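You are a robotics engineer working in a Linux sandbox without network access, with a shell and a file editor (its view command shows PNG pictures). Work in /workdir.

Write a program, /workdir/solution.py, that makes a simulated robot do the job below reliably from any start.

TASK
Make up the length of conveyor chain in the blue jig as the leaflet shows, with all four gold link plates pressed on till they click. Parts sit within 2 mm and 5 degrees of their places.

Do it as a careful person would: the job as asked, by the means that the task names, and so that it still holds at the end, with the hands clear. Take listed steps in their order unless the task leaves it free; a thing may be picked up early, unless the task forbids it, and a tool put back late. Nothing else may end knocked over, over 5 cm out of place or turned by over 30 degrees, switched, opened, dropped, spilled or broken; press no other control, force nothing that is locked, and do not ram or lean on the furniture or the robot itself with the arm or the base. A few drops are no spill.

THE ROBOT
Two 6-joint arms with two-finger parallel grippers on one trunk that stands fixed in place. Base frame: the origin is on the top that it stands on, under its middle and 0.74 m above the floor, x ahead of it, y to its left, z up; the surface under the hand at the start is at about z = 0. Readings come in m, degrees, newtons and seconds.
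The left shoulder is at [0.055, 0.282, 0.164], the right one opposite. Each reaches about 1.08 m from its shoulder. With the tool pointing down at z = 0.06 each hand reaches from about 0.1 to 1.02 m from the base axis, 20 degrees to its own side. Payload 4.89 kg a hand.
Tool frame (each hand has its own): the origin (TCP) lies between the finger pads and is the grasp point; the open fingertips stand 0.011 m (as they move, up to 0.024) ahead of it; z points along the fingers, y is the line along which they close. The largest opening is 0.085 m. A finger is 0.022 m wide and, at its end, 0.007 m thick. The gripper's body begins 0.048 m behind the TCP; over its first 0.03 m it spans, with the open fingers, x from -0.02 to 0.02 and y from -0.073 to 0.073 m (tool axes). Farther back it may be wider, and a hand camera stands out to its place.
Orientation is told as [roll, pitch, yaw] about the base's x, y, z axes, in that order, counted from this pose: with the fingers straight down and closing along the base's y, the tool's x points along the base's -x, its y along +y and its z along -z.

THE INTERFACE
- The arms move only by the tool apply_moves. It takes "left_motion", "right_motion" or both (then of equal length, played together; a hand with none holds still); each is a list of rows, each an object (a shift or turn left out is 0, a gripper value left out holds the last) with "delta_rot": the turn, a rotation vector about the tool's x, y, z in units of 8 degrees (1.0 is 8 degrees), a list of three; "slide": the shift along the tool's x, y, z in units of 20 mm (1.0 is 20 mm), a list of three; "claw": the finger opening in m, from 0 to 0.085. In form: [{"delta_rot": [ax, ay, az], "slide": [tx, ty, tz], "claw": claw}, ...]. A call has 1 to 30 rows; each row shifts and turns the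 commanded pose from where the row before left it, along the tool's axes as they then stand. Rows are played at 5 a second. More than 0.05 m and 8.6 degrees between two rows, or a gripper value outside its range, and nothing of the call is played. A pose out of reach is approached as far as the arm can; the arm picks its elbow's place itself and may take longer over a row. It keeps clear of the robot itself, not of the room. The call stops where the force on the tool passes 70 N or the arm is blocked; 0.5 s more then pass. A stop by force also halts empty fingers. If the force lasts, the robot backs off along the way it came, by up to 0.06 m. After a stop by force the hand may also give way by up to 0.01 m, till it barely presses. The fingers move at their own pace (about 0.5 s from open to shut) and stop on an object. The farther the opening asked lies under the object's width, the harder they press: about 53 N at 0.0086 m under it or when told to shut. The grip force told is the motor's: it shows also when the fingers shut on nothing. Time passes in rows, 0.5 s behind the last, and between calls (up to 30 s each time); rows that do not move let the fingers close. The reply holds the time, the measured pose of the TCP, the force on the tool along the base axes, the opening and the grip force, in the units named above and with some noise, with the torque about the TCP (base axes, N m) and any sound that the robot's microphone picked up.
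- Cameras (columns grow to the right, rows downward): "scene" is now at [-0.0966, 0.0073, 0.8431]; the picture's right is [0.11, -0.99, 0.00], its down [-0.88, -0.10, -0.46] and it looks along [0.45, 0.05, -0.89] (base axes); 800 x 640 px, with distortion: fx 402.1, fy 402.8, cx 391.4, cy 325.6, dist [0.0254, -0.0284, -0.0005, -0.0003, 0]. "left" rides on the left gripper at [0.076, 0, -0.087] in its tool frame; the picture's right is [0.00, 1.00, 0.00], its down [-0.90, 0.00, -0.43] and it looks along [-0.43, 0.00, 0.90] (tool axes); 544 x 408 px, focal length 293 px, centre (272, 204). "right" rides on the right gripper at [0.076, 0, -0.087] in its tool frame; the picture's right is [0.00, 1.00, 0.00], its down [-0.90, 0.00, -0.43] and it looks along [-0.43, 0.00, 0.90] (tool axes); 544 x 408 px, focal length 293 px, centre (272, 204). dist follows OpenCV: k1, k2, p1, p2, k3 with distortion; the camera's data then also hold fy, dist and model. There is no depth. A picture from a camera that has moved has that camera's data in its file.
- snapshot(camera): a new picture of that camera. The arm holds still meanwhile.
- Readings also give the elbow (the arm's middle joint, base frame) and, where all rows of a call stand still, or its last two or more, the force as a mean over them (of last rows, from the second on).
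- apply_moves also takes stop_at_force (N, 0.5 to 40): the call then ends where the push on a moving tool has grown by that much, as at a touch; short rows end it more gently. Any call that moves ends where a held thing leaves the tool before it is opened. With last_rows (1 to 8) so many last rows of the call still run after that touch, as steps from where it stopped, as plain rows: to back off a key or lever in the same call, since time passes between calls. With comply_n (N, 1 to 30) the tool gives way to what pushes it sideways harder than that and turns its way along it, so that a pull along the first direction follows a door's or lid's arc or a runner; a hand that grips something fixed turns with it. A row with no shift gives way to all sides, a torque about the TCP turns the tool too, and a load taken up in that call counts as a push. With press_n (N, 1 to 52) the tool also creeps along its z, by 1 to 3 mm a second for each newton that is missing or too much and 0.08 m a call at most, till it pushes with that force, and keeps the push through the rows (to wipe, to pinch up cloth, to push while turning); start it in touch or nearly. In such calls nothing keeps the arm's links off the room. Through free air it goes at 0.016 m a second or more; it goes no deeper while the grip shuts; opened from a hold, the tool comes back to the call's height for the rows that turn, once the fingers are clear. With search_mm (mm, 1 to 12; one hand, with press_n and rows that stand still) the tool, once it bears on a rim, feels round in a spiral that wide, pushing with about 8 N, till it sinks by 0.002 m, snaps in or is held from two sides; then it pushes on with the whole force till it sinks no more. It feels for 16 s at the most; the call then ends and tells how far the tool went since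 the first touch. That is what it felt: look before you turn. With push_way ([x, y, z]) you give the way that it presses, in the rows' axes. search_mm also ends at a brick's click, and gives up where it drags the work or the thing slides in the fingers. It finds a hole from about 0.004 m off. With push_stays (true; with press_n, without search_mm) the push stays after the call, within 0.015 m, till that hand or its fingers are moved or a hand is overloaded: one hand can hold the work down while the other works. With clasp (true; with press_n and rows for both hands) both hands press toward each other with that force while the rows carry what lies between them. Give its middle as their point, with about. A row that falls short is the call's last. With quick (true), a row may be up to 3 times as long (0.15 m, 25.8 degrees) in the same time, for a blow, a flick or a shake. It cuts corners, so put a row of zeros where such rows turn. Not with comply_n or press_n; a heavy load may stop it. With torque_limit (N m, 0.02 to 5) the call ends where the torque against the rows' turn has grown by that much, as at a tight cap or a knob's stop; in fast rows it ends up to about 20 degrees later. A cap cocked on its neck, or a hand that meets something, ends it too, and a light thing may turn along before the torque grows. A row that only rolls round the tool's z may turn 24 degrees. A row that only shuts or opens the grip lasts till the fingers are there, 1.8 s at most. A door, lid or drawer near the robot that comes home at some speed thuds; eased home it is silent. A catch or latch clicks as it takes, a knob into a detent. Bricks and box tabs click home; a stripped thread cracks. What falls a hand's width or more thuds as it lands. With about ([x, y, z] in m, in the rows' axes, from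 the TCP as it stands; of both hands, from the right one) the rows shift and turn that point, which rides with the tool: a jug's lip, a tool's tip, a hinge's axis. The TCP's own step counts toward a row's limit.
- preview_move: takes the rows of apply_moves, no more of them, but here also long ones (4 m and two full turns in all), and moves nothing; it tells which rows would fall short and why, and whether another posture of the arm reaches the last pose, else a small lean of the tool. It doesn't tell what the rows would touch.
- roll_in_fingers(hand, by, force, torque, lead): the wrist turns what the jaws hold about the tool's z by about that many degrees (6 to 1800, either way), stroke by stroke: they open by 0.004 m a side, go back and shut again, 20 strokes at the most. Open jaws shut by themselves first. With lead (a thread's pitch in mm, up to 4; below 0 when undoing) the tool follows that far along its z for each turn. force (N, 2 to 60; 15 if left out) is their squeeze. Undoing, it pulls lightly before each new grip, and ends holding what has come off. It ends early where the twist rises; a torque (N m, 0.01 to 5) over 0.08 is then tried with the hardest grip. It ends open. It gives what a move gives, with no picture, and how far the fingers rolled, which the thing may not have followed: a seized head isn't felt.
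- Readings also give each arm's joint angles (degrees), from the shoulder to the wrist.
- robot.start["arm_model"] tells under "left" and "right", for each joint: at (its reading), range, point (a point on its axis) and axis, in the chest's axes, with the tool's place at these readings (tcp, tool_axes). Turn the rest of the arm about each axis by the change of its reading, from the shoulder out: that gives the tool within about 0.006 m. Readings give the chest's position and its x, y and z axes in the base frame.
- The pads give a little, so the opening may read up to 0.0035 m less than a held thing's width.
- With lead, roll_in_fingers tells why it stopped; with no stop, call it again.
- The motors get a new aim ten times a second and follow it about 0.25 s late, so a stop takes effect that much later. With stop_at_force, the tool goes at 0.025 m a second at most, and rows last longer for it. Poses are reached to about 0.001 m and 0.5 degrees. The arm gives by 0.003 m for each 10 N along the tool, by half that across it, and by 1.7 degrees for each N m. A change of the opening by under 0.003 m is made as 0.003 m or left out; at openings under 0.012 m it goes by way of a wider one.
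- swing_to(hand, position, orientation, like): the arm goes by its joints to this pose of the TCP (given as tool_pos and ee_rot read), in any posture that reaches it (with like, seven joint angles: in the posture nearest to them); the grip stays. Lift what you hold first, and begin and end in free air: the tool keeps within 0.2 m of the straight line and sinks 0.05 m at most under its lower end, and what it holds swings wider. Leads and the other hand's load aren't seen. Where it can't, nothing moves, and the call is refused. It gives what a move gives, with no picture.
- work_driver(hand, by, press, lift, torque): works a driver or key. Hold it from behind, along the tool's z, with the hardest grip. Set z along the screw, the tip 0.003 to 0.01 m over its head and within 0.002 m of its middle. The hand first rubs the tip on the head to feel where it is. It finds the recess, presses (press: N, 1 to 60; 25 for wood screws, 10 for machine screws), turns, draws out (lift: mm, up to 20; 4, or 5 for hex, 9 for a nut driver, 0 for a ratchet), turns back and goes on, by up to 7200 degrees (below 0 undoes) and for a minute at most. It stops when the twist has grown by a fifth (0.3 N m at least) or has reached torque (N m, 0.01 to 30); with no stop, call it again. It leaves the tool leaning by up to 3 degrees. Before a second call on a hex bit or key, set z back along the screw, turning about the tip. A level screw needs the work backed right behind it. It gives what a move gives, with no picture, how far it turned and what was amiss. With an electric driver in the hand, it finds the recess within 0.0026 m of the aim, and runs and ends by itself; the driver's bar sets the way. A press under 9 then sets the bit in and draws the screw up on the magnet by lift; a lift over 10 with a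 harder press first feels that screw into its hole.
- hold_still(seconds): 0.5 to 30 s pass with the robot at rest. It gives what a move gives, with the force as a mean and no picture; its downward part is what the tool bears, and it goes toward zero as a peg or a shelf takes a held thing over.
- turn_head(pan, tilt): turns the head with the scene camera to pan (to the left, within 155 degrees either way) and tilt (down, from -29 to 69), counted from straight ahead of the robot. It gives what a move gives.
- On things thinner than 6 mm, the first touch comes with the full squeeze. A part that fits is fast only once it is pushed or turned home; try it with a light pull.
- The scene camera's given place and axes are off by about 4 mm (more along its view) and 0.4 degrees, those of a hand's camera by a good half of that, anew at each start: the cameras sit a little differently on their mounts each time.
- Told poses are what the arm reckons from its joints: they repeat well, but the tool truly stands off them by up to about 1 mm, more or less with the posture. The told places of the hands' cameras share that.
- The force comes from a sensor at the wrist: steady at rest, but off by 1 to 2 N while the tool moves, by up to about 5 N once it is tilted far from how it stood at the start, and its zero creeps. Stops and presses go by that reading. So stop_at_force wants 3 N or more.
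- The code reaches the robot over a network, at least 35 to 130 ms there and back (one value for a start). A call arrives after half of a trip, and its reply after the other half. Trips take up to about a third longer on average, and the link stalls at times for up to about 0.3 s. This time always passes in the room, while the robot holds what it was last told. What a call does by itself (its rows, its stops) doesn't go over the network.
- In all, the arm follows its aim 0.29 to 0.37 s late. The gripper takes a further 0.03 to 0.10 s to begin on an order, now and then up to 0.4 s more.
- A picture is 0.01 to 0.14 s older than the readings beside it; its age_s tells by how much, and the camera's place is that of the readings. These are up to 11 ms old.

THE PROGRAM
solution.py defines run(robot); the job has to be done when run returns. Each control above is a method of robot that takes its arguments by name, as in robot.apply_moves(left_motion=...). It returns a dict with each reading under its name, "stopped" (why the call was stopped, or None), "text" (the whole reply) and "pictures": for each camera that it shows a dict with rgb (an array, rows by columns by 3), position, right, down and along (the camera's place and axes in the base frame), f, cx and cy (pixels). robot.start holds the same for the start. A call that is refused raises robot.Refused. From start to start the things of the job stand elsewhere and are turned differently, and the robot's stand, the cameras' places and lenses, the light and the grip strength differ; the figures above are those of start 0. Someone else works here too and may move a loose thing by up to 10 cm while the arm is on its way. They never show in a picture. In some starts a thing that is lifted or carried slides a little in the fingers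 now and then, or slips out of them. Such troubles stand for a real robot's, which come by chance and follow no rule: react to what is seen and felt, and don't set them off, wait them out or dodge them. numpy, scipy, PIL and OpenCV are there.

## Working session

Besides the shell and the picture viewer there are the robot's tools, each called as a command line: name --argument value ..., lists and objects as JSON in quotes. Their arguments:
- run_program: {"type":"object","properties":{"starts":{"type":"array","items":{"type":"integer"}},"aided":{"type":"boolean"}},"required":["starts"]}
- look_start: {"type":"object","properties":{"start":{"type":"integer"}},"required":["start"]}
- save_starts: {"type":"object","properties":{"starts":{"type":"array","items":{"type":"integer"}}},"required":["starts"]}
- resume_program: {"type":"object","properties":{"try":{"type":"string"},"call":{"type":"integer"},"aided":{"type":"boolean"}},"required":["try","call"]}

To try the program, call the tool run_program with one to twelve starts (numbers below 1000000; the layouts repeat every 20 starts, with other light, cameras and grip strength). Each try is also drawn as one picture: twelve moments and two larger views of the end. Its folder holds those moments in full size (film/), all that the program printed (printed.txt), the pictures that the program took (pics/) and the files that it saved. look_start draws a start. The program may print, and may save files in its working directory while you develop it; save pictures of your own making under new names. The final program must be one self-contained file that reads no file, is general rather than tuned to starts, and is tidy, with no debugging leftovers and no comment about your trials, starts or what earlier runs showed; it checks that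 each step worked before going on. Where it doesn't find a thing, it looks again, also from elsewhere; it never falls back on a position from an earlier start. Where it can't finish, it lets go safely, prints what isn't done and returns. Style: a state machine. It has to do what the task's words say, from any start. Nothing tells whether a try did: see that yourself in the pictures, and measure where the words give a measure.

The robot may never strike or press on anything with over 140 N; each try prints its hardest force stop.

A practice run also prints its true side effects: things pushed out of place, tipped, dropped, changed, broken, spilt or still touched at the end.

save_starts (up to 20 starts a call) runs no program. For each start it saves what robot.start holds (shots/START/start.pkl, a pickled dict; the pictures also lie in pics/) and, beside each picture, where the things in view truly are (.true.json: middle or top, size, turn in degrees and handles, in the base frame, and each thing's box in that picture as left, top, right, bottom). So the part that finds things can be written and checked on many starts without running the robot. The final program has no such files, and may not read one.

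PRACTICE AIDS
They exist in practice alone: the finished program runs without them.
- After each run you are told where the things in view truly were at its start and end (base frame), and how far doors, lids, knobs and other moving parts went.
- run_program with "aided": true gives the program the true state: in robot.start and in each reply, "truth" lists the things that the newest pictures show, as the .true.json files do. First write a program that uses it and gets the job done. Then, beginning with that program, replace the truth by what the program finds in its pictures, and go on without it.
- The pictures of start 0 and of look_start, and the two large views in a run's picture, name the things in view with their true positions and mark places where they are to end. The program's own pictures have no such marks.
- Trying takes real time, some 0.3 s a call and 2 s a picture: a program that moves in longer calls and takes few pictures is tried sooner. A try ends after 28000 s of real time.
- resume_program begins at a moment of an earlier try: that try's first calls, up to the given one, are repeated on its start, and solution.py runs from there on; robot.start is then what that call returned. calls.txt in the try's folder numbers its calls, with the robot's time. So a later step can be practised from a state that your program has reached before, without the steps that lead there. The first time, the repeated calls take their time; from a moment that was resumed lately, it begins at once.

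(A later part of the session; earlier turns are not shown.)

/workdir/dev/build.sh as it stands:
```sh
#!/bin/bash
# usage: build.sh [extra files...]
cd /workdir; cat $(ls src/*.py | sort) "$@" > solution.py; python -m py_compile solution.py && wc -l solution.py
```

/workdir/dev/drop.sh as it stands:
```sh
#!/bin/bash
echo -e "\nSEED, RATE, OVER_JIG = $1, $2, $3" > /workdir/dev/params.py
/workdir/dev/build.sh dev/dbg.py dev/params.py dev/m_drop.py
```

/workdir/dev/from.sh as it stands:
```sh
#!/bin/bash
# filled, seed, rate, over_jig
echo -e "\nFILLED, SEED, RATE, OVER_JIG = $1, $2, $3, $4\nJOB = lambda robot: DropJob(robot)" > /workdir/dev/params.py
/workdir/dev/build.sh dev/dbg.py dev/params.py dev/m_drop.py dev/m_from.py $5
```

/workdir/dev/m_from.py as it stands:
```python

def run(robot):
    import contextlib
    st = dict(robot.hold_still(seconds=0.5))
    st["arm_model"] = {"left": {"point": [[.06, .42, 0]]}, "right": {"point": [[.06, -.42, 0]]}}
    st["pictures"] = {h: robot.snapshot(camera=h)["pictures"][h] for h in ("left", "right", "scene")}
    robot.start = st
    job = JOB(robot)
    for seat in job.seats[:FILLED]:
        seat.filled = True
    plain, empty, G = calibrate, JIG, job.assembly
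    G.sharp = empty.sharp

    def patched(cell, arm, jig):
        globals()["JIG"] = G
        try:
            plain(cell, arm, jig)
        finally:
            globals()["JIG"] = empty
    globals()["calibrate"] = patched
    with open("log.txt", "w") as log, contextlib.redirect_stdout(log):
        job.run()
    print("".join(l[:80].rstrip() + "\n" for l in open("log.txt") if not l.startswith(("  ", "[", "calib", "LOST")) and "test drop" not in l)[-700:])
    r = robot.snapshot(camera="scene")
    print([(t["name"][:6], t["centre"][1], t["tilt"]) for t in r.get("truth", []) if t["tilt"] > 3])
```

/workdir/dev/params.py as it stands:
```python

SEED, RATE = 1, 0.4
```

```bash
cd /workdir; cat src/50_grips.py src/65_plans.py
```

```text
# ---------------------------------------------------------------------------------- grips and seats

HOVER = 0.085
CARRY = 0.064


@dataclass(eq=False)
class Grip:
    """A way to hold a part: the tool's pose in the part's frame, and the width between the pads."""
    hold: np.ndarray
    width: float
    cost: float

    def finger_points(self, part, play):
        """Points that fill the room which the fingers need to close on the part from `play` wider."""
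        ends = [(x, y, 0) for x in np.linspace(-0.011, 0.011, 6) for y in np.linspace(0.001, 0.007 + play / 2, 4)]
        flanks = [(x, y, -back) for x in (-0.011, 0, 0.011) for y in (0.002, 0.008, 0.013 + play / 2)
                  for back in (0.008, 0.016, 0.024, 0.032)]
        finger = np.array(ends + flanks) + (0, self.width / 2, fingertip_reach(self.width))
        return carry(part @ self.hold, np.vstack([finger, finger * (1, -1, 1)]))

    def lowest_knuckle(self, part):
        """How low the gripper comes, not counting its fingers."""
        body = GRIPPER[:-len(FINGERS)]
        return (carry(part @ self.hold, body[:, :3])[:, 2] - body[:, 3]).min()

    def admits(self, shape):
        """Whether the rest of the part keeps out of the way of the pads and of the knuckles behind them."""
        x, y, z = carry(inverse(self.hold), shape.sharp[:, :3]).T
        back = fingertip_reach(self.width) - z
        on_pads = (np.abs(x) < 0.011) & (back > 0) & (np.abs(y) > self.width / 2 + 0.0015)
        return not (on_pads | (np.abs(x) < 0.022) & (back > 0.042)).any()

    def repeats(self, part, grasp):
        """Whether the fingertips would come to much the same places as at that pose of the tool."""
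        own, tip = part @ self.hold, (0, 0, fingertip_reach(self.width))
        return near(carry(own, tip), carry(grasp, tip), 0.009) and abs(own[:3, 1] @ grasp[:3, 1]) > 0.94


def grips(turn, width, point, depth, leans=(0,), cost=0.0, corner=False):
    """Grips (all mm) that close across the part or, with turn 90, along it. The part's `point` lies
    `depth` behind the fingertips' middle, or behind their lower corner, and the tool leans about
    the closing line."""
    back = frame((0, 0, depth * MM - fingertip_reach(width * MM)))
    point, aside = np.multiply(point, MM), -0.011 * corner
    return [Grip(frame(point, (0, lean, turn)) @ tool_pose((aside * np.sign(lean), 0, 0), flip) @ back,
                 width * MM, cost + abs(lean) / 30) for lean in leans for flip in (0, 180)]


LEANS = (-20, 20, -35, 35)
BY_THE_PINS = grips(90, 41.3, (0, 0, 30), 10) + grips(90, 41.3, (0, 0, 30), 10, LEANS, 2)
PLACING_GRIPS = {"carrier link": BY_THE_PINS, "pin link": BY_THE_PINS,
                 "roller link": grips(0, 23, (0, 0, 26), 23.5) + grips(0, 23, (0, 0, 26), 8, (0, *LEANS), 2),
                 "link plate": grips(0, 23, (0, 0, 2), 1.7)}
PRESSING_HOLD = frame((0, 0, PLATE_THICK + fingertip_reach(0.012))) @ FINGERS_DOWN

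ALL_ROUND, FROM_THE_PINS, FROM_ABOVE = range(-180, 180, 8), range(-112, 113, 8), range(-63, 64, 9)
UPRIGHT_OR_ASLANT = [lean for lean in FROM_ABOVE if not 0 < abs(lean) < 27]
TURNING_PIN_LINKS = [*grips(90, 41.3, (0, 0, 20), 5, FROM_THE_PINS), *grips(90, 41.3, (0, 0, 20), -1, FROM_THE_PINS),
                     *grips(90, 56.75, (0, 0, 2), 4, ALL_ROUND),
                     *(grip for x in (-15.875, 15.875) for grip in grips(0, 9.5, (x, 0, 26), 6, FROM_THE_PINS))]
BY_THE_FACES = [replace(grip, hold=frame((0, 0, ROLLER_HEIGHT / 2), (90, 0, 0)) @ grip.hold)
                for grip in grips(0, ROLLER_HEIGHT / MM, (0, 0, 0), 3, ALL_ROUND)]
TURNING_GRIPS = {
    "carrier link": TURNING_PIN_LINKS, "pin link": TURNING_PIN_LINKS,
    "roller link": [*(grip for z in (2.25, 26.3) for grip in grips(90, 56.75, (0, 0, z), 4, ALL_ROUND)),
                    *(grip for x in (-15.875, 0, 15.875) for grip in grips(0, 25, (x, 0, 26), 6, FROM_ABOVE)),
                    *BY_THE_FACES],
    "link plate": [*(grip for turn, width in ((90, 56.75), (70, 54.8), (110, 54.8))
                     for grip in grips(turn, width, (0, 0, 0.3), 0)),
                   *grips(90, 56.75, (0, 0, 2), 4, range(-88, 89, 8)),
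                   *(grip for x in (-15.875, 0, 15.875)
                     for grip in grips(0, 25, (x, 0, 0.3), 0, UPRIGHT_OR_ASLANT, corner=True))]}


def resting(kind, up):
    """The pose in which a part rests on a level top when this direction of its own points up."""
    pose = np.eye(4)
    pose[:3, :3] = Rotation.align_vectors([UP], [up])[0].as_matrix()
    points = carry(pose, TUMBLED_SHAPES[kind].sharp[:, :3])
    return shifted(pose, *-(points.min(0) + points.max(0))[:2] / 2, -points[:, 2].min())


ON_ITS_SIDE = (0, 0.977, -0.215)
TUMBLES = {"carrier link": [ON_ITS_SIDE, (0.974, -0.073, -0.215), (-0.974, -0.073, -0.215),
                            (0, -0.55, -0.835), (0, 0, -1)],
           "pin link": [ON_ITS_SIDE, (0, 0, -1)], "roller link": [(0, 1, 0)], "link plate": []}


@dataclass(eq=False)
class Seat:
    """Where one part belongs in the jig; `trodden` lists the poses in which that part has been found."""
    kind: str
    number: int
    pitches: int
    z: float
    filled: bool = False
    setbacks: int = 0
    trodden: list = field(default_factory=list)

    def __str__(self):
        return f"{self.kind} {self.number}"

    def pose(self, jig):
        return jig @ frame((self.pitches * PITCH, 0, self.z))

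    def poses(self, jig):
        """The seat's pose either way round, except for a carrier link, whose fork has one way."""
        return [self.pose(jig)] + [self.pose(jig) @ HALF_TURN] * (self.kind != "carrier link")

    def holds(self, part, jig):
        """Whether a part at this pose is in the seat; a link plate may still wait to be pressed on."""
        limits = (1.8, 1.8, 6, 10, 10, 4) if self.kind == "link plate" else (1.8, 1.8, 1.8, 4, 4, 4)
        return any((np.abs(untwist(inverse(pose) @ part)) < limits).all() for pose in self.poses(jig))


def seats_in_order():
    layers = (("carrier link", (-3, 1), JIG_TOP), ("pin link", (-1, 3), JIG_TOP),
              ("roller link", (-4, -2, 0, 2, 4), JIG_TOP + PLATE_THICK),
              ("link plate", (-3, -1, 1, 3), JIG_TOP + PLATE_THICK + ROLLER_HEIGHT))
    return [Seat(kind, number, pitches, z) for kind, places, z in layers for number, pitches in enumerate(places, 1)]

# ---------------------------------------------------------------------------------- planning a pick

SWING_HEIGHT = 0.14
PLACING_PLAY, TURNING_PLAY = 0.008, 0.011
LINK_MARGIN = 0.045
DETOUR = 20
UNHINDERED = 0.2
DRAG = 0.03


@dataclass(eq=False)
class Plan:
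    """Which arm takes a part by which grip; `landing` is where it is set down, if not in the jig.
    With `drag`, it is only drawn that far under the shut fingertips."""
    cost: float
    arm: Arm
    grip: Grip
    landing: np.ndarray = None
    drag: np.ndarray = None

    @property
    def opening(self):
        """The opening that lets the fingers pass the part."""
        return self.grip.width + (PLACING_PLAY if self.landing is None else TURNING_PLAY)


def way_up(grasp):
    """The steepest way that keeps a part midway between the fingers, per unit of height."""
    way = UP - grasp[2, 1] * grasp[:3, 1]
    return way / max(way[2], 0.3)


def over(arm, grasp):
    """The pose from which a part is looked at for the last time and the fingers go down."""
    rise = max(0.06 if tilt_of(grasp) < 160 else 0.035, HOVER - grasp[2, 3], ABOVE_PARTS - arm.lowest(grasp))
    return shifted(grasp, *rise * way_up(grasp))


def headroom(arm, pose, clutter):
    """The gap that the arm, but for its fingers, keeps from the table and from what lies on it."""
    body = arm.body(pose, check=False)[SHOULDER_BEADS:-len(FINGERS)]
    body[:len(FINGERS) - len(GRIPPER), 3] += LINK_MARGIN
    return min((body[:, 2] - body[:, 3]).min(), gap_between(body, clutter))


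def landings(cell, arm, start, hold, rest, spots, clutter):
    """The poses on the free spots in which a held part can be set down, nearest first."""
    poses = [frame((*spot, arm.jig[2, 3]), (0, 0, turn)) @ rest for spot in spots for turn in range(0, 360, 45)]
    poses.sort(key=lambda pose: np.linalg.norm(untwist(inverse(start) @ pose @ hold) * (1, 1, 1, 3, 3, 3)))
    for pose in poses:
        tool, raised = pose @ hold, at_height(pose @ hold, SWING_HEIGHT)
        if headroom(arm, tool, clutter) > 0.004 and cell.crowding(arm, [tool, raised]) < UNHINDERED:
            yield pose


@dataclass(eq=False)
class Planner:
    """The ways to take one part as it lies, leaving out the grasps that have failed before."""
    cell: Cell
    table: TableMap
    assembly: Group
    jig: np.ndarray
    seat: Seat
    part: np.ndarray
    wrong_way_up: bool
    fumbles: list

    def __post_init__(self):
        self.kind, self.up = self.seat.kind, self.part[2, :3]
        self.clutter = self.table.clutter(self.part[:2, 3])
        self.prospects = {}

    def plans(self):
        """Straight to the seat, or else a step toward that, or else just out into the open."""
        steady = max([UP, *TUMBLES[self.kind]], key=lambda up: up @ self.up)
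        detours = [(2 * DETOUR, resting(self.kind, steady)), (3 * DETOUR, resting(self.kind, self.up))]
        return chain(self.placing(), islice(self.turning(self.steps() + detours), 16), islice(self.dragging(), 4))

    def steps(self):
        """The rests (cost, pose) that are a step forward: upright or, where one swing won't do for that,
        on its side. A link plate that lies flat the wrong way up is swung past the upright, to tip over."""
        if self.wrong_way_up:
            flat = self.part[2, 3] < 0.004 and tilt_of(self.part) < 5
            return [((140 - tilt) / 6, resting(self.kind, frame(rpy=(0, tilt, turn))[:3, 2]))
                    for tilt in range(106, 137, 5) for turn in range(0, 360, 90) if flat]
        sides = [side for side in TUMBLES[self.kind][:1] if side @ self.up < 0.8]
        return [(0, resting(self.kind, UP))] + [(DETOUR, resting(self.kind, side)) for side in sides]

    def leads_on(self, landing):
        """Whether this landing is a new one, from which a step forward is easily made."""
        if any(alike(landing, pose, 0.06, 30) for pose in self.seat.trodden):
            return False
        key = landing.tobytes()
        if key not in self.prospects:
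            after = replace(self, part=landing, fumbles=[])
            self.prospects[key] = any(after.turning(after.steps(), [(0, UNHINDERED)]))
        return self.prospects[key]

    def usable(self, grip, play):
        """Whether the fingers get past the table, the jig and what is in it."""
        if any(grip.repeats(self.part, grasp) for grasp in self.fumbles):
            return False
        points = carry(inverse(self.jig), grip.finger_points(self.part, play))
        return (points[:, 2] - np.maximum(self.assembly.heights(points), 0)).min() > -0.0015

    def placing(self):
        """Ways to take an upright part straight to its seat."""
        plans = []
        for grip, arm in product(PLACING_GRIPS[self.kind], self.cell.arms):
            grasp = self.part @ grip.hold
            if tilt_of(self.part) < 35 and not self.wrong_way_up and self.usable(grip, PLACING_PLAY):
                cost = grip.cost + self.cell.effort(arm, [over(arm, grasp), grasp, shifted(grasp, dz=CARRY)])
                cost += min(self.cell.crowding(arm, [pose @ grip.hold]) for pose in self.seat.poses(arm.jig))
                plans.append(Plan(cost + 3 * (headroom(arm, grasp, self.clutter) < 0.002), arm, grip))
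        return sorted((plan for plan in plans if plan.cost < np.inf), key=lambda plan: plan.cost)

    def swings(self, rests):
        """The grips that suit both the part as it lies and one of the rests, as (cost, grip, rest)."""
        part, floor = self.part, self.jig[2, 3]
        most_drop = 0.012 if self.kind == "link plate" else 0.002
        for grip in TURNING_GRIPS[self.kind]:
            if (grip.lowest_knuckle(part) > floor + 0.004 and tilt_of(part @ grip.hold) > 110
                    and grip.admits(TUMBLED_SHAPES[self.kind]) and self.usable(grip, TURNING_PLAY)):
                pinch = max(floor + 0.002 - grip.finger_points(part, TURNING_PLAY)[:, 2].min(), 0)
                for cost, rest in rests:
                    lean = 180 - min(tilt_of(part @ grip.hold), tilt_of(rest @ grip.hold))
                    drop = max(-grip.finger_points(rest, TURNING_PLAY)[:, 2].min(), 0)
                    if lean < 78 and grip.lowest_knuckle(rest) > 0.004 and drop < most_drop:
                        yield cost + lean / 20 + 0.5 * (grip.width > 0.05) + 200 * (drop + pinch), grip, rest

    def turning(self, rests, crowdings=((0, 2), (2, np.inf))):
        """Ways to take the part and set it down in the open in one of the rests: the hand leans one
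        way to take it and the other way to set it down."""
        swings, spots = sorted(self.swings(rests), key=lambda swing: swing[0]), self.table.free_spots
        for (least, most), (cost, grip, rest), arm in product(crowdings, swings, self.cell.arms):
            grasp = self.part @ grip.hold
            if (headroom(arm, grasp, self.clutter) > 0.004
                    and least <= self.cell.crowding(arm, [over(arm, grasp), grasp]) < most):
                for landing in landings(self.cell, arm, grasp, grip.hold, rest, spots, self.clutter):
                    if cost < DETOUR or self.leads_on(landing):
                        yield Plan(cost, arm, grip, landing)
                        break

    def dragging(self):
        """Ways to draw a part away from the chain or the jig, where it lies too tight for any grip."""
        points = carry(inverse(self.jig) @ self.part, TUMBLED_SHAPES[self.kind].sharp[:, :3])
        x, y, _ = (points.min(0) + points.max(0)) / 2
        away = np.array([x - np.clip(x, -0.16, 0.16), y])
        if not 0.016 < np.linalg.norm(away) < 0.11:
            return
        top = self.jig @ frame((x, y, points[:, 2].max()), (0, 0, np.degrees(np.arctan2(*away[::-1]))))
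        for lean, outward, turn, arm in product((0, 20, 35), (0, 0.005), (90, 270, 0, 180), self.cell.arms):
            touch = top @ frame((outward, 0, 0), (0, lean, 0)) @ tool_pose((0, 0, fingertip_reach(0)), turn)
            grip, drag = Grip(inverse(self.part) @ touch, 0, 0), DRAG * top[:3, 0]
            stations = [over(arm, touch), touch, shifted(touch, *drag)]
            if self.usable(grip, 0.004) and self.cell.crowding(arm, stations) < 2:
                yield Plan(4 * DETOUR, arm, grip, drag=drag)
```

```bash
cd /workdir; dev/from.sh 1 0 0 0
```

```text
2083 solution.py
```

resume_program --try "044_start200" --call 98 --aided true

```text
start 200: the program ran to its end; ended at 1144 s after 503 calls; force stops 0; side effects: none; picture: runs/045_start200/film.png
truly, at the start (base frame, m): roller link middle [0.195, 0.066, 0.014], turned 16.0 degrees; roller link middle [0.217, 0.149, 0.014], turned -173.0 degrees; roller link middle [0.615, 0.288, 0.014], turned 36.0 degrees; roller link middle [0.253, 0.268, 0.014], turned -24.0 degrees; roller link middle [0.347, 0.426, 0.014], turned 41.0 degrees; carrier link middle [0.433, -0.18, 0.02], turned -48.0 degrees; pin link middle [0.118, -0.201, 0.02], turned 69.0 degrees; carrier link middle [0.259, -0.345, 0.02], turned 175.0 degrees; pin link middle [0.185, -0.052, 0.02], turned -65.0 degrees; link plate middle [0.491, 0.15, 0.016], turned -3.0 degrees; link plate middle [0.489, 0.092, 0.016], turned -3.0 degrees; link plate middle [0.486, 0.034, 0.016], turned -3.0 degrees; link plate middle [0.483, -0.024, 0.016], turned -3.0 degrees; leaflet middle [0.677, -0.07, 0.133], turned -92.0 degrees; plate rest middle [0.487, 0.063, 0.007], turned -93.0 degrees
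truly, at the end (base frame, m): roller link middle [0.31, 0.104, 0.03], turned 91.0 degrees; roller link middle [0.31, 0.167, 0.03], turned -91.0 degrees; roller link middle [0.311, -0.024, 0.03], turned 89.0 degrees; roller link middle [0.31, 0.04, 0.03], turned -90.0 degrees; roller link middle [0.31, -0.087, 0.03], turned -91.0 degrees; carrier link middle [0.333, 0.136, 0.032], turned -89.0 degrees; pin link middle [0.311, -0.055, 0.032], turned 90.0 degrees; carrier link middle [0.333, 0.008, 0.032], turned -90.0 degrees; pin link middle [0.311, 0.072, 0.032], turned -90.0 degrees; link plate middle [0.31, 0.136, 0.047], turned 91.0 degrees; link plate middle [0.311, 0.072, 0.047], turned 90.0 degrees; link plate middle [0.311, -0.055, 0.047], turned 90.0 degrees; link plate middle [0.311, 0.008, 0.047], turned 90.0 degrees
carrier link 2: it does not lie where it seemed to
carrier link 2: it does not lie where it seemed to
roller link 5: stopped in row 8 (right hand): the held thing left the tool; the
link plate 1: it did not go in
link plate 1: it did not go in
The chain is made up, with all four plates clicked on.

[]
```

```bash
cd /workdir; grep -v "^calib\|jig score" runs/045_start200/log.txt | cut -c1-190 | sed -n 1,45p; echo ...; grep -n "link plate 1" runs/045_start200/log.txt | head
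```

```text
[219.4] survey carrier link 1
[('lin', 493, 155, 0), ('lin', 484, -19, 0), ('lin', 489, 38, 0), ('lin', 491, 97, 0), ('rol', 253, 276, 0), ('rol', 348, 434, 0), ('rol', 218, 156, 0), ('rol', 195, 72, 0), ('rol', 623, 298
[346.9] locate carrier link 2
  #11 locate score 0.34 n 210 at [181.21 -52.66  -0.  ] yaw 101.7 tilt 0.0 
  truth [] fit mid [201.71 -51.61  20.28]
  #12 search score 0.29 n 419 at [179.02 -52.84   0.17] yaw -86.9 tilt 0.3 
  #13 search score 0.29 n 419 at [179.02 -52.84   0.17] yaw -86.9 tilt 0.3 
carrier link 2: it does not lie where it seemed to
[393.6] survey carrier link 2
[('lin', 492, 155, 0), ('lin', 489, 38, 0), ('lin', 485, -20, 0), ('lin', 491, 97, 0), ('rol', 253, 275, 0), ('rol', 348, 434, 0), ('rol', 218, 156, 0), ('rol', 623, 297, 0), ('rol', 195, 72
[403.6] locate carrier link 2
  #14 locate score 0.34 n 209 at [ 111.9  -196.74   -0.5 ] yaw -137.0 tilt 0.0 
  truth [] fit mid [ 100.45 -201.16   19.49]
  #15 search score 0.33 n 426 at [ 122.98 -201.84   -0.81] yaw 88.0 tilt 0.8 
  #16 search score 0.33 n 426 at [ 122.98 -201.84   -0.81] yaw 88.0 tilt 0.8 
carrier link 2: it does not lie where it seemed to
[454.0] survey carrier link 2
[('lin', 493, 155, 0), ('lin', 491, 97, 0), ('lin', 488, 38, 0), ('lin', 484, -20, 0), ('rol', 253, 276, 0), ('rol', 218, 155, 0), ('rol', 349, 435, 0), ('rol', 195, 72, 0), ('rol', 622, 297
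[('lin', 493, 155, 0), ('lin', 491, 97, 0), ('lin', 488, 38, 0), ('lin', 484, -20, 0), ('rol', 253, 276, 0), ('rol', 218, 155, 0), ('rol', 349, 435, 0), ('rol', 195, 72, 0), ('rol', 622, 297
[492.1] locate carrier link 2
  #17 locate score 0.18 n 68 at [304.58  20.16  -0.46] yaw -138.3 tilt 0.0 
  truth [([0.332, 0.135, 0.032], -90.0, 0), ([0.312, -0.011, 0.04], 156.0, 12)] fit mid [312.78 -11.48  38.9 ]
  #18 search score 0.84 n 372 at [324.15   4.86  16.  ] yaw 155.9 tilt 12.5 
  #19 search score 0.84 n 372 at [324.15   4.86  16.  ] yaw 155.9 tilt 12.5 
  grip 0.1 left 0.0413 13 None
  #20 approach score 0.83 n 210 at [324.28   5.23  16.54] yaw 155.7 tilt 12.5 [-0.05 -0.31  0.59  0.1  -0.17 -0.17]
  gripped 0.0417 65.8 [-0.26  0.41  0.13 -0.01  0.11 -0.11]
  #21 held score 0.90 n 189 at [309.97   9.46  64.98] yaw -89.6 tilt 0.3 [-0.13  0.45  0.47 -0.13 -0.08 -0.15]
  #22 seat score 0.81 n 542 at [309.86  40.05  -0.6 ] yaw -89.8 tilt 0.2 
  seat off [-0.08  0.03 -0.11 -0.1  -0.08  0.06]
  mouth [-0.4   0.05  0.04 -0.03  0.26] down [-0.13  0.31 -0.1 ] [-0.8 -0.2  5. ]
  #23 seat score 0.81 n 539 at [310.02  39.99  -0.7 ] yaw -89.8 tilt 0.2 
  seat off [-0.02  0.2  -0.2  -0.03 -0.1   0.09]
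  #24 placed score 0.92 n 211 at [310.32   8.41  11.68] yaw -89.6 tilt 0.2 [-0.13  0.2   0.29 -0.21 -0.06  0.22]
[552.6] locate pin link 1
  #25 locate score 0.93 n 137 at [184.62 -51.41  -0.47] yaw 114.9 tilt 0.0 
  grip 0.1 left 0.0413 0 None
  #26 approach score 0.94 n 138 at [184.53 -51.51  -0.38] yaw 114.8 tilt 0.1 [-0.05  0.13  0.08  0.02  0.03 -0.09]
  gripped 0.0417 66.1 [-0.04 -0.53  0.01 -0.16 -0.14 -0.17]
  #27 held score 0.89 n 116 at [308.67  72.22  62.89] yaw 90.2 tilt 0.4 [ 0.16 -0.52 -0.02 -0.12 -0.01 -0.02]
  #28 seat score 0.82 n 764 at [310.3   40.07  -0.58] yaw -89.8 tilt 0.2 
  seat off [ 0.1  -0.39 -0.19  0.07  0.11  0.07]
  mouth [ 0.03  0.27 -0.15  0.01 -0.01] down [-0.34 -0.51  0.66] [-0.3 -0.8  4.6]
  #29 seat score 0.82 n 774 at [310.16  39.98  -0.35] yaw -89.8 tilt 0.1 
  seat off [ 0.   -0.28  0.05  0.15  0.07  0.04]
...
145:[889.4] locate link plate 1
156:link plate 1: it did not go in
163:link plate 1: it did not go in
```

View /workdir/runs/045_start200/film.png

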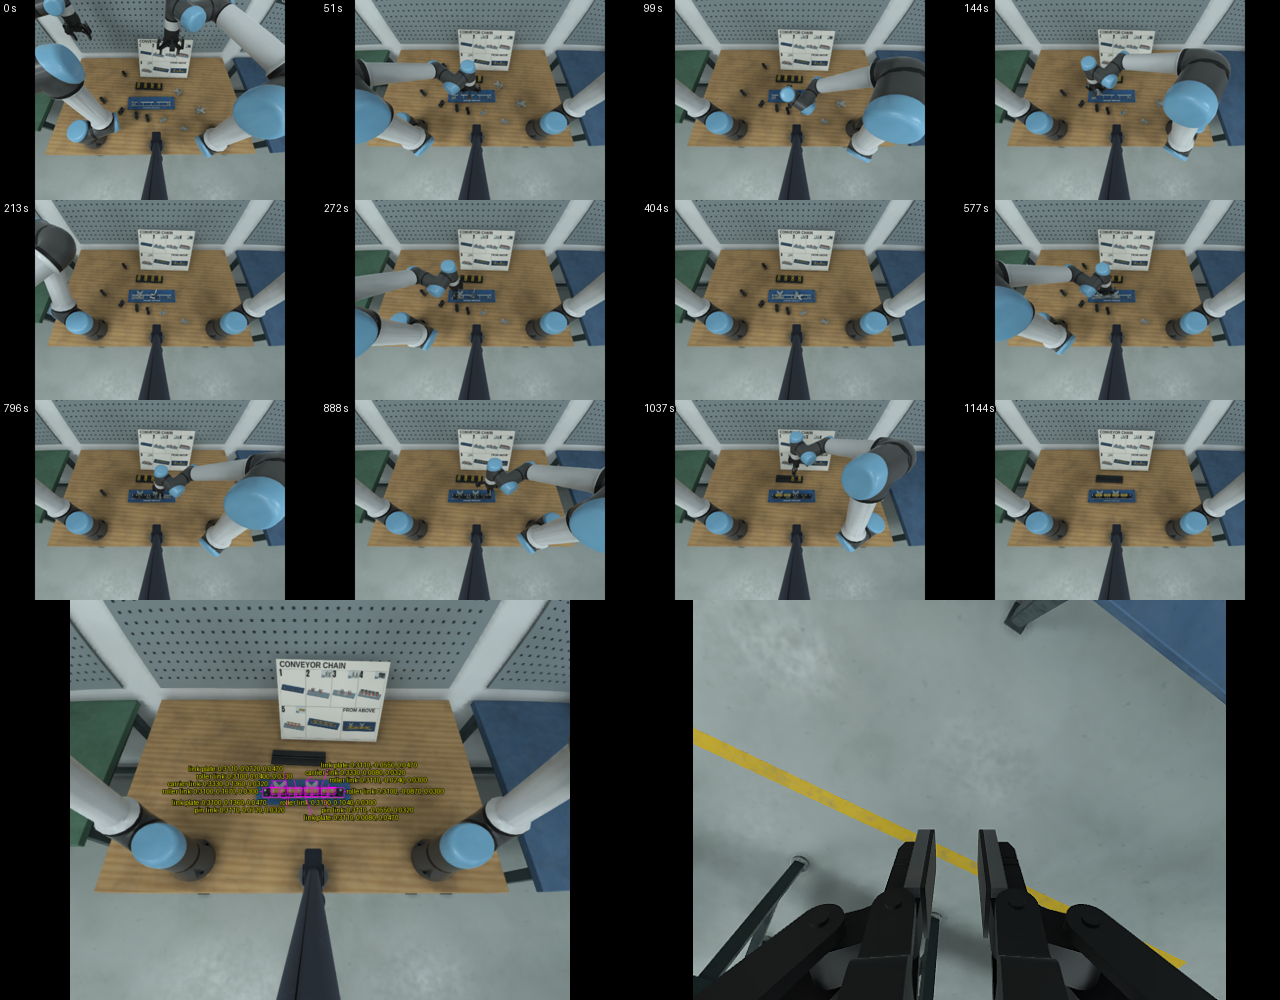

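```bash
cd /workdir; sed -n 145,176p runs/045_start200/log.txt | cut -c1-190; cat dev/m_near.py; cat dev/near.sh
```

```text
[889.4] locate link plate 1
  #69 locate score 0.98 n 116 at [491.37 150.2   14.  ] yaw -2.7 tilt 0.0 
  grip 0.1 right 0.023 0 None
  #70 approach score 0.98 n 116 at [491.38 150.2   14.13] yaw -2.7 tilt 0.0 [ 0.    0.01  0.13 -0.   -0.01 -0.04]
  gripped 0.0216 65.9 [-0.65 -0.47  0.2  -0.01  0.11 -0.04]
  #71 held score 0.79 n 81 at [309.9  135.04  62.64] yaw 90.0 tilt 11.0 [  0.6    0.11  -0.29  -0.02 -10.85   0.13]
  #72 seat score 0.66 n 413 at [310.01  39.47  -0.07] yaw -90.1 tilt 0.3 
  seat off [-0.34 -0.52 -0.16  0.41  0.09 -0.14]
  mouth [-0.23  0.4  -0.02  0.34 -0.05] down [0.06 0.36 4.39] [ 0.3 -0.8  0.3]
  ! 926.7 [] stopped in row 2 (right hand): it sank and bears again, or is held from two sides; the commanded pose is now the measured one [310.3 136.9  72.9] 0.0201
  search [-1.64  0.45  4.43 -0.02 -0.56  0.06] [0.3 0.6 0.4]
link plate 1: it did not go in
  #73 held score 0.81 n 80 at [310.12 135.82  62.04] yaw 90.0 tilt 1.1 [ 0.76 -0.05 -1.63 -0.01  0.99  0.04]
  #74 seat score 0.72 n 467 at [310.21  39.8   -0.44] yaw -89.9 tilt 0.3 
  seat off [-0.12 -0.36 -0.29  0.34 -0.06  0.04]
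  mouth [ 0.15  0.17  0.03  0.07 -0.08] down [-0.36  0.14  3.02] [-0.2  0.2  0.9]
  ! 947.8 [] stopped in row 2 (right hand): it sank and bears again, or is held from two sides; the commanded pose is now the measured one [309.3 138.6  73.2] 0.0201
  search [ 0.52  0.8   3.24 -0.37  0.57  1.09] [ 1.  -0.8  0.9]
link plate 1: it did not go in
  #75 held score 0.89 n 79 at [309.17 136.14  63.25] yaw 90.1 tilt 0.4 [ 0.33  0.12 -0.73 -0.01  0.4  -0.1 ]
  #76 seat score 0.65 n 466 at [310.14  40.25   0.34] yaw -89.9 tilt 0.2 
  seat off [ 0.44 -0.24  0.24  0.24  0.09  0.03]
  mouth [ 0.27  0.27 -0.27 -0.27  0.  ] down [0.34 0.33 1.63] [-0.9 -2.4 10. ]
  touched [ 0.25  0.08 -1.56 -0.15  0.08  0.09] [0.5 0.1 1. ]
  ! 978.3 ['snap']  [310.6 135.3  73. ] 0.0123
  pressed [1] [ 0.35 -0.42 -0.06  0.05  0.08  0.09] [-1.4 -6.5 24. ] 0.0123 10.500000000000009
[982.3] locate link plate 2
  #77 locate score 0.98 n 116 at [488.84  92.49  14.02] yaw -2.7 tilt 0.0 
  grip 0.1 right 0.023 0 None
  #78 approach score 0.97 n 116 at [488.81  92.79  14.15] yaw -2.7 tilt 0.0 [-0.04  0.3   0.13 -0.   -0.01 -0.08]
  gripped 0.0216 65.8 [ 0.44  0.69  0.22  0.   -0.09 -0.14]
  #79 held score 0.83 n 98 at [309.25  71.82  63.74] yaw 90.0 tilt 0.3 [ 0.17  0.05 -0.39  0.01 -0.22  0.09]

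class DropJob(Job):
    def __init__(self, robot):
        super().__init__(robot)
        self.rng = np.random.default_rng(int(abs(sum(robot.start["left_tool_pos"]) + robot.start["pictures"]["scene"]["f"]) * 1e4) + SEED)
        self.dropped = set()

    def bring(self):
        key = (self.seat.kind, self.seat.number)
        nxt = super().bring()
        if key in self.dropped or self.rng.random() > RATE:
            self.dropped.add(key)
            return nxt
        self.dropped.add(key)
        r, arm = self.rng, self.arm
        d, a = r.uniform(0.002, .04), r.uniform(0, 6.28)
        tool = shifted(arm.aim @ frame(rpy=(0, 0, r.uniform(-20, 20))), d * np.cos(a), d * np.sin(a))
        arm.move(tool)
        part = inverse(self.goal) @ arm.pose @ self.held
        print("  DROP", self.seat, part[:3, 3] / MM, round(yaw_of(part)))
        arm.grip(self.plan.grip.width + .012)
        raise Setback("test drop")


def run(robot):
    import contextlib
    with open("log.txt", "w") as log, contextlib.redirect_stdout(log):
        DropJob(robot).run()
    print(open("log.txt").read().splitlines()[-1][:80])
#!/bin/bash
echo -e "\nSEED, RATE = $1, $2" > /workdir/dev/params.py
/workdir/dev/build.sh dev/dbg.py dev/params.py dev/m_near.py
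```

```bash
cd /workdir; dev/drop.sh 11 0.3 0.85
```

```text
2057 solution.py
```

run_program --starts '[1,3,6,8,10,12]' --aided true

```text
start 1: the program ran to its end; ended at 850 s after 517 calls; force stops 0; side effects: none; picture: runs/046_start1/film.png
truly, at the start (base frame, m): roller link middle [0.37, 0.408, 0.014], turned 118.0 degrees; roller link middle [0.167, 0.185, 0.014], turned 86.0 degrees; roller link middle [0.172, 0.081, 0.014], turned 139.0 degrees; roller link middle [0.057, 0.242, 0.014], turned -32.0 degrees; roller link middle [0.475, 0.146, 0.014], turned 179.0 degrees; carrier link middle [0.224, -0.318, 0.02], turned -155.0 degrees; pin link middle [0.189, -0.061, 0.02], turned 101.0 degrees; carrier link middle [0.36, -0.378, 0.02], turned -86.0 degrees; pin link middle [0.445, -0.237, 0.02], turned -102.0 degrees; link plate middle [0.456, 0.064, 0.016], turned 7.0 degrees; link plate middle [0.464, 0.007, 0.016], turned 7.0 degrees; link plate middle [0.471, -0.051, 0.016], turned 7.0 degrees; link plate middle [0.478, -0.108, 0.016], turned 7.0 degrees; leaflet middle [0.695, 0.122, 0.133], turned -85.0 degrees; plate rest middle [0.467, -0.022, 0.007], turned -83.0 degrees
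truly, at the end (base frame, m): roller link middle [0.31, -0.087, 0.03], turned -91.0 degrees; roller link middle [0.31, 0.167, 0.03], turned 90.0 degrees; roller link middle [0.31, 0.104, 0.03], turned 91.0 degrees; roller link middle [0.31, -0.024, 0.03], turned -90.0 degrees; roller link middle [0.311, 0.04, 0.03], turned 90.0 degrees; carrier link middle [0.333, 0.135, 0.032], turned -90.0 degrees; pin link middle [0.311, 0.072, 0.032], turned 90.0 degrees; carrier link middle [0.333, 0.008, 0.032], turned -90.0 degrees; pin link middle [0.31, -0.056, 0.032], turned -90.0 degrees; link plate middle [0.31, 0.135, 0.047], turned -90.0 degrees; link plate middle [0.311, 0.072, 0.047], turned 90.0 degrees; link plate middle [0.311, 0.008, 0.047], turned 90.0 degrees; link plate middle [0.31, -0.056, 0.047], turned 90.0 degrees
roller link 5: set down, to be taken anew
The chain is made up, with all four plates clicked on.

start 3: the program ran to its end; ended at 1194 s after 718 calls; force stops 0; side effects: none; picture: runs/046_start3/film.png
truly, at the start (base frame, m): roller link middle [0.265, 0.327, 0.014], turned 100.0 degrees; roller link middle [0.357, 0.274, 0.014], turned 31.0 degrees; roller link middle [0.308, 0.198, 0.014], turned -177.0 degrees; roller link middle [0.217, 0.003, 0.014], turned -162.0 degrees; roller link middle [0.451, 0.219, 0.014], turned 51.0 degrees; carrier link middle [0.508, -0.455, 0.02], turned 42.0 degrees; pin link middle [0.172, -0.284, 0.02], turned -62.0 degrees; carrier link middle [0.299, -0.318, 0.02], turned -137.0 degrees; pin link middle [0.419, -0.369, 0.02], turned 176.0 degrees; link plate middle [0.451, 0.127, 0.016], turned 8.0 degrees; link plate middle [0.459, 0.07, 0.016], turned 8.0 degrees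; link plate middle [0.467, 0.012, 0.016], turned 8.0 degrees; link plate middle [0.474, -0.045, 0.016], turned 8.0 degrees; leaflet middle [0.662, -0.024, 0.133], turned -99.0 degrees; plate rest middle [0.463, 0.041, 0.007], turned -82.0 degrees
truly, at the end (base frame, m): roller link middle [0.31, -0.187, 0.03], turned 90.0 degrees; roller link middle [0.31, -0.123, 0.03], turned 90.0 degrees; roller link middle [0.31, 0.004, 0.03], turned 90.0 degrees; roller link middle [0.31, 0.067, 0.03], turned -89.0 degrees; roller link middle [0.31, -0.059, 0.03], turned 90.0 degrees; carrier link middle [0.333, -0.091, 0.032], turned -90.0 degrees; pin link middle [0.311, -0.028, 0.032], turned -90.0 degrees; carrier link middle [0.333, 0.036, 0.032], turned -90.0 degrees; pin link middle [0.31, -0.155, 0.032], turned 90.0 degrees; link plate middle [0.31, -0.155, 0.047], turned 90.0 degrees; link plate middle [0.311, 0.036, 0.047], turned 90.0 degrees; link plate middle [0.311, -0.028, 0.047], turned 90.0 degrees; link plate middle [0.31, -0.091, 0.047], turned 90.0 degrees
pin link 2: set down, to be taken anew
pin link 2: there is no room to set it down
pin link 2: set down, to be taken anew
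roller link 2: set down, to be taken anew
link plate 4: set down, to be taken anew
link plate 4: it has not clicked
link plate 4: set down, to be taken anew
link plate 4: set down, to be taken anew
The chain is made up, with all four plates clicked on.

start 6: the program ran to its end; ended at 950 s after 571 calls; force stops 0; side effects: none; picture: runs/046_start6/film.png
truly, at the start (base frame, m): roller link middle [0.415, 0.251, 0.014], turned 5.0 degrees; roller link middle [0.317, 0.293, 0.014], turned -26.0 degrees; roller link middle [0.602, 0.339, 0.014], turned 35.0 degrees; roller link middle [0.464, 0.364, 0.014], turned 135.0 degrees; carrier link middle [0.191, 0.049, 0.02], turned -31.0 degrees; pin link middle [0.411, -0.329, 0.02], turned -95.0 degrees; carrier link middle [0.438, -0.21, 0.02], turned -62.0 degrees; pin link middle [0.375, -0.429, 0.02], turned -156.0 degrees; link plate middle [0.502, 0.081, 0.016], turned -8.0 degrees; link plate middle [0.495, 0.023, 0.016], turned -8.0 degrees; link plate middle [0.487, -0.034, 0.016], turned -8.0 degrees; link plate middle [0.479, -0.092, 0.016], turned -8.0 degrees; leaflet middle [0.671, -0.009, 0.133], turned -94.0 degrees; plate rest middle [0.491, -0.006, 0.007], turned -98.0 degrees
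truly, at the end (base frame, m): roller link middle [0.31, 0.103, 0.03], turned -89.0 degrees; roller link middle [0.31, 0.167, 0.03], turned 89.0 degrees; roller link middle [0.31, -0.023, 0.03], turned -90.0 degrees; roller link middle [0.31, -0.087, 0.03], turned 89.0 degrees; roller link middle [0.31, 0.04, 0.03], turned -90.0 degrees; carrier link middle [0.332, 0.135, 0.032], turned -90.0 degrees; pin link middle [0.31, 0.072, 0.032], turned 90.0 degrees; carrier link middle [0.333, 0.008, 0.032], turned -90.0 degrees; pin link middle [0.31, -0.055, 0.032], turned -90.0 degrees; link plate middle [0.31, 0.135, 0.047], turned -90.0 degrees; link plate middle [0.31, 0.071, 0.047], turned -90.0 degrees; link plate middle [0.31, 0.008, 0.047], turned -90.0 degrees; link plate middle [0.31, -0.055, 0.047], turned -90.0 degrees
pin link 2: it does not lie where it seemed to
roller link 2: set down, to be taken anew
roller link 3: set down, to be taken anew
The chain is made up, with all four plates clicked on.

start 8: the program ran to its end; ended at 1357 s after 818 calls; force stops 0; side effects: none; picture: runs/046_start8/film.png
truly, at the start (base frame, m): roller link middle [0.432, 0.191, 0.014], turned -26.0 degrees; roller link middle [0.181, 0.079, 0.014], turned 152.0 degrees; roller link middle [0.555, 0.383, 0.014], turned -144.0 degrees; roller link middle [0.079, 0.195, 0.014], turned -92.0 degrees; roller link middle [0.25, 0.364, 0.014], turned -45.0 degrees; carrier link middle [0.404, -0.202, 0.02], turned -65.0 degrees; pin link middle [0.392, -0.321, 0.02], turned 108.0 degrees; carrier link middle [0.204, -0.228, 0.02], turned 133.0 degrees; pin link middle [0.264, -0.309, 0.02], turned 170.0 degrees; link plate middle [0.491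, 0.063, 0.016], turned -14.0 degrees; link plate middle [0.477, 0.007, 0.016], turned -14.0 degrees; link plate middle [0.462, -0.05, 0.016], turned -14.0 degrees; link plate middle [0.448, -0.106, 0.016], turned -14.0 degrees; leaflet middle [0.675, 0.028, 0.133], turned -90.0 degrees; plate rest middle [0.469, -0.021, 0.007], turned -104.0 degrees
truly, at the end (base frame, m): roller link middle [0.31, 0.167, 0.03], turned 90.0 degrees; roller link middle [0.311, 0.104, 0.03], turned 90.0 degrees; roller link middle [0.31, -0.087, 0.03], turned -91.0 degrees; roller link middle [0.311, 0.041, 0.03], turned -90.0 degrees; roller link middle [0.31, -0.023, 0.03], turned -90.0 degrees; carrier link middle [0.333, 0.136, 0.032], turned -90.0 degrees; pin link middle [0.311, -0.055, 0.032], turned 90.0 degrees; carrier link middle [0.333, 0.008, 0.032], turned -90.0 degrees; pin link middle [0.311, 0.072, 0.032], turned -90.0 degrees; link plate middle [0.311, 0.136, 0.047], turned 90.0 degrees; link plate middle [0.311, 0.072, 0.047], turned 90.0 degrees; link plate middle [0.31, 0.009, 0.047], turned 90.0 degrees; link plate middle [0.311, -0.055, 0.047], turned 90.0 degrees
carrier link 1: set down, to be taken anew
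carrier link 1: set down, to be taken anew
roller link 2: stopped in row 8 (right hand): the held thing left the tool; the
roller link 2: there is no room to set it down
roller link 2: stopped in row 22 (right hand): the held thing left the tool; the
roller link 2: set down, to be taken anew
roller link 5: set down, to be taken anew
link plate 4: stopped in row 4 (right hand): the held thing left the tool; the c
link plate 4: it has not clicked
link plate 4: set down, to be taken anew
link plate 4: set down, to be taken anew
The chain is made up, with all four plates clicked on.

start 10: the program ran to its end; ended at 1373 s after 813 calls; force stops 0; side effects: none; picture: runs/046_start10/film.png
truly, at the start (base frame, m): roller link middle [0.058, 0.139, 0.014], turned -113.0 degrees; roller link middle [0.368, 0.204, 0.014], turned 64.0 degrees; roller link middle [0.572, 0.238, 0.014], turned 97.0 degrees; roller link middle [0.438, 0.232, 0.014], turned 42.0 degrees; roller link middle [0.123, 0.208, 0.014], turned 116.0 degrees; carrier link middle [0.147, -0.242, 0.02], turned 12.0 degrees; pin link middle [0.37, -0.207, 0.02], turned 104.0 degrees; carrier link middle [0.335, -0.331, 0.02], turned 170.0 degrees; pin link middle [0.2, -0.421, 0.02], turned -112.0 degrees; link plate middle [0.438, 0.043, 0.016], turned 0.0 degrees; link plate middle [0.438, -0.015, 0.016], turned 0.0 degrees; link plate middle [0.438, -0.073, 0.016], turned 0.0 degrees; link plate middle [0.437, -0.131, 0.016], turned 0.0 degrees; leaflet middle [0.643, -0.058, 0.133], turned -86.0 degrees; plate rest middle [0.438, -0.044, 0.007], turned -90.0 degrees
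truly, at the end (base frame, m): roller link middle [0.26, -0.01, 0.03], turned -91.0 degrees; roller link middle [0.26, 0.117, 0.03], turned 90.0 degrees; roller link middle [0.26, -0.137, 0.03], turned 89.0 degrees; roller link middle [0.26, -0.073, 0.03], turned 90.0 degrees; roller link middle [0.261, 0.054, 0.03], turned 90.0 degrees; carrier link middle [0.283, 0.086, 0.032], turned -90.0 degrees; pin link middle [0.261, 0.022, 0.032], turned 90.0 degrees; carrier link middle [0.283, -0.041, 0.032], turned -90.0 degrees; pin link middle [0.261, -0.105, 0.032], turned -90.0 degrees; link plate middle [0.26, 0.086, 0.047], turned 90.0 degrees; link plate middle [0.261, 0.022, 0.047], turned 90.0 degrees; link plate middle [0.26, -0.041, 0.047], turned 90.0 degrees; link plate middle [0.261, -0.105, 0.047], turned 90.0 degrees
roller link 2: set down, to be taken anew
link plate 2: set down, to be taken anew
link plate 2: it has not clicked
link plate 2: set down, to be taken anew
link plate 2: set down, to be taken anew
link plate 3: set down, to be taken anew
link plate 3: it has not clicked
link plate 3: set down, to be taken anew
link plate 3: set down, to be taken anew
link plate 4: set down, to be taken anew
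The chain is made up, with all four plates clicked on.

start 12: the program ran to its end; ended at 1067 s after 629 calls; force stops 0; side effects: none; picture: runs/046_start12/film.png
truly, at the start (base frame, m): roller link middle [0.223, -0.042, 0.014], turned -136.0 degrees; roller link middle [0.262, 0.237, 0.014], turned -88.0 degrees; roller link middle [0.398, 0.188, 0.014], turned -150.0 degrees; roller link middle [0.455, 0.334, 0.014], turned -32.0 degrees; roller link middle [0.178, 0.133, 0.014], turned -53.0 degrees; carrier link middle [0.209, -0.129, 0.02], turned 96.0 degrees; pin link middle [0.194, -0.216, 0.02], turned 146.0 degrees; carrier link middle [0.32, -0.309, 0.02], turned 2.0 degrees; pin link middle [0.088, -0.206, 0.02], turned 53.0 degrees; link plate middle [0.446, 0.007, 0.016], turned 3.0 degrees; link plate middle [0.449, -0.051, 0.016], turned 3.0 degrees; link plate middle [0.452, -0.109, 0.016], turned 3.0 degrees; link plate middle [0.454, -0.167, 0.016], turned 3.0 degrees; leaflet middle [0.624, -0.053, 0.133], turned -90.0 degrees; plate rest middle [0.45, -0.08, 0.007], turned -87.0 degrees
truly, at the end (base frame, m): roller link middle [0.31, 0.067, 0.03], turned -90.0 degrees; roller link middle [0.31, -0.123, 0.03], turned 90.0 degrees; roller link middle [0.31, -0.06, 0.03], turned 90.0 degrees; roller link middle [0.31, -0.187, 0.03], turned -91.0 degrees; roller link middle [0.311, 0.004, 0.03], turned -90.0 degrees; carrier link middle [0.333, 0.035, 0.032], turned -90.0 degrees; pin link middle [0.311, -0.028, 0.032], turned -90.0 degrees; carrier link middle [0.333, -0.092, 0.032], turned -90.0 degrees; pin link middle [0.311, -0.155, 0.032], turned 90.0 degrees; link plate middle [0.31, 0.036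, 0.047], turned 90.0 degrees; link plate middle [0.311, -0.028, 0.047], turned 90.0 degrees; link plate middle [0.311, -0.092, 0.047], turned 90.0 degrees; link plate middle [0.311, -0.155, 0.047], turned 90.0 degrees
roller link 2: stopped in row 5 (left hand): the held thing left the tool; the c
roller link 2: it is no longer where it was
roller link 2: set down, to be taken anew
roller link 2: set down, to be taken anew
roller link 5: it does not lie where it seemed to
link plate 3: stopped in row 12 (right hand): the held thing left the tool; the
link plate 3: drawn aside, to be taken from there
The chain is made up, with all four plates clicked on.
```

```bash
cd /workdir; cat > solution.py <<'E'
def run(robot):
    r = robot.snapshot(camera="scene")
    print([(t["centre"], t["yaw"], t["tilt"]) for t in r.get("truth", []) if t["name"] == "carrier link"])
E
```

```text
(no output)
```

resume_program --try "044_start200" --call 97 --aided true

```text
start 200: the program ran to its end; ended at 215 s after 1 calls; force stops 0; side effects: none; picture: runs/047_start200/film.png
truly, at the start (base frame, m): roller link middle [0.195, 0.066, 0.014], turned 16.0 degrees; roller link middle [0.217, 0.149, 0.014], turned -173.0 degrees; roller link middle [0.615, 0.288, 0.014], turned 36.0 degrees; roller link middle [0.253, 0.268, 0.014], turned -24.0 degrees; roller link middle [0.347, 0.426, 0.014], turned 41.0 degrees; carrier link middle [0.433, -0.18, 0.02], turned -48.0 degrees; pin link middle [0.118, -0.201, 0.02], turned 69.0 degrees; carrier link middle [0.259, -0.345, 0.02], turned 175.0 degrees; pin link middle [0.185, -0.052, 0.02], turned -65.0 degrees; link plate middle [0.491, 0.15, 0.016], turned -3.0 degrees; link plate middle [0.489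, 0.092, 0.016], turned -3.0 degrees; link plate middle [0.486, 0.034, 0.016], turned -3.0 degrees; link plate middle [0.483, -0.024, 0.016], turned -3.0 degrees; leaflet middle [0.677, -0.07, 0.133], turned -92.0 degrees; plate rest middle [0.487, 0.063, 0.007], turned -93.0 degrees
truly, at the end (base frame, m): roller link middle [0.195, 0.066, 0.014], turned 16.0 degrees; roller link middle [0.217, 0.149, 0.014], turned -173.0 degrees; roller link middle [0.615, 0.288, 0.014], turned 36.0 degrees; roller link middle [0.253, 0.268, 0.014], turned -24.0 degrees; roller link middle [0.347, 0.426, 0.014], turned 41.0 degrees; carrier link middle [0.332, 0.135, 0.032], turned -90.0 degrees; pin link middle [0.118, -0.201, 0.02], turned 69.0 degrees; carrier link middle [0.318, 0.028, 0.05], turned 163.0 degrees; pin link middle [0.185, -0.052, 0.02], turned -65.0 degrees; link plate middle [0.491, 0.15, 0.016], turned -3.0 degrees; link plate middle [0.489, 0.092, 0.016], turned -3.0 degrees; link plate middle [0.486, 0.034, 0.016], turned -3.0 degrees; link plate middle [0.483, -0.024, 0.016], turned -3.0 degrees
[([0.332, 0.135, 0.032], -90.0, 0), ([0.318, 0.028, 0.05], 163.0, 91)]
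```

```bash
cd /workdir; dev/from.sh 1 0 0 0
```

```text
2083 solution.py
```

resume_program --try "044_start200" --call 97 --aided true

```text
start 200: the program ran to its end; ended at 1711 s after 743 calls; force stops 0; side effects: none; picture: runs/048_start200/film.png
truly, at the start (base frame, m): roller link middle [0.195, 0.066, 0.014], turned 16.0 degrees; roller link middle [0.217, 0.149, 0.014], turned -173.0 degrees; roller link middle [0.615, 0.288, 0.014], turned 36.0 degrees; roller link middle [0.253, 0.268, 0.014], turned -24.0 degrees; roller link middle [0.347, 0.426, 0.014], turned 41.0 degrees; carrier link middle [0.433, -0.18, 0.02], turned -48.0 degrees; pin link middle [0.118, -0.201, 0.02], turned 69.0 degrees; carrier link middle [0.259, -0.345, 0.02], turned 175.0 degrees; pin link middle [0.185, -0.052, 0.02], turned -65.0 degrees; link plate middle [0.491, 0.15, 0.016], turned -3.0 degrees; link plate middle [0.489, 0.092, 0.016], turned -3.0 degrees; link plate middle [0.486, 0.034, 0.016], turned -3.0 degrees; link plate middle [0.483, -0.024, 0.016], turned -3.0 degrees; leaflet middle [0.677, -0.07, 0.133], turned -92.0 degrees; plate rest middle [0.487, 0.063, 0.007], turned -93.0 degrees
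truly, at the end (base frame, m): roller link middle [0.31, 0.104, 0.03], turned 90.0 degrees; roller link middle [0.31, 0.167, 0.03], turned -90.0 degrees; roller link middle [0.31, -0.023, 0.03], turned 90.0 degrees; roller link middle [0.31, 0.041, 0.03], turned -90.0 degrees; roller link middle [0.31, -0.087, 0.03], turned -90.0 degrees; carrier link middle [0.333, 0.135, 0.032], turned -90.0 degrees; pin link middle [0.311, -0.055, 0.032], turned 90.0 degrees; carrier link middle [0.333, 0.009, 0.032], turned -90.0 degrees; pin link middle [0.31, 0.072, 0.032], turned -90.0 degrees; link plate middle [0.31, 0.135, 0.047], turned 90.0 degrees; link plate middle [0.311, -0.055, 0.047], turned 90.0 degrees; link plate middle [0.31, 0.072, 0.047], turned 90.0 degrees; link plate middle [0.31, 0.009, 0.047], turned -90.0 degrees
: set down, to be taken anew
link plate 3: stopped in row 12 (right hand): the held thing left the tool; the
link plate 3: it does not lie where it seemed to
link plate 3: it does not lie where it seemed to
link plate 3: the fingers stopped short of it
link plate 3: it does not lie where it seemed to
link plate 3: the fingers stopped short of it
link plate 3: the fingers met something on the way down
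link plate 3: the fingers stopped short of it
link plate 3: stopped in row 14 (right hand): the held thing left the tool; the
link plate 3: it has not clicked
link plate 3: set down, to be taken anew
link plate 3: set down, to be taken anew
The chain is made up, with all four plates clicked on.

[]
```

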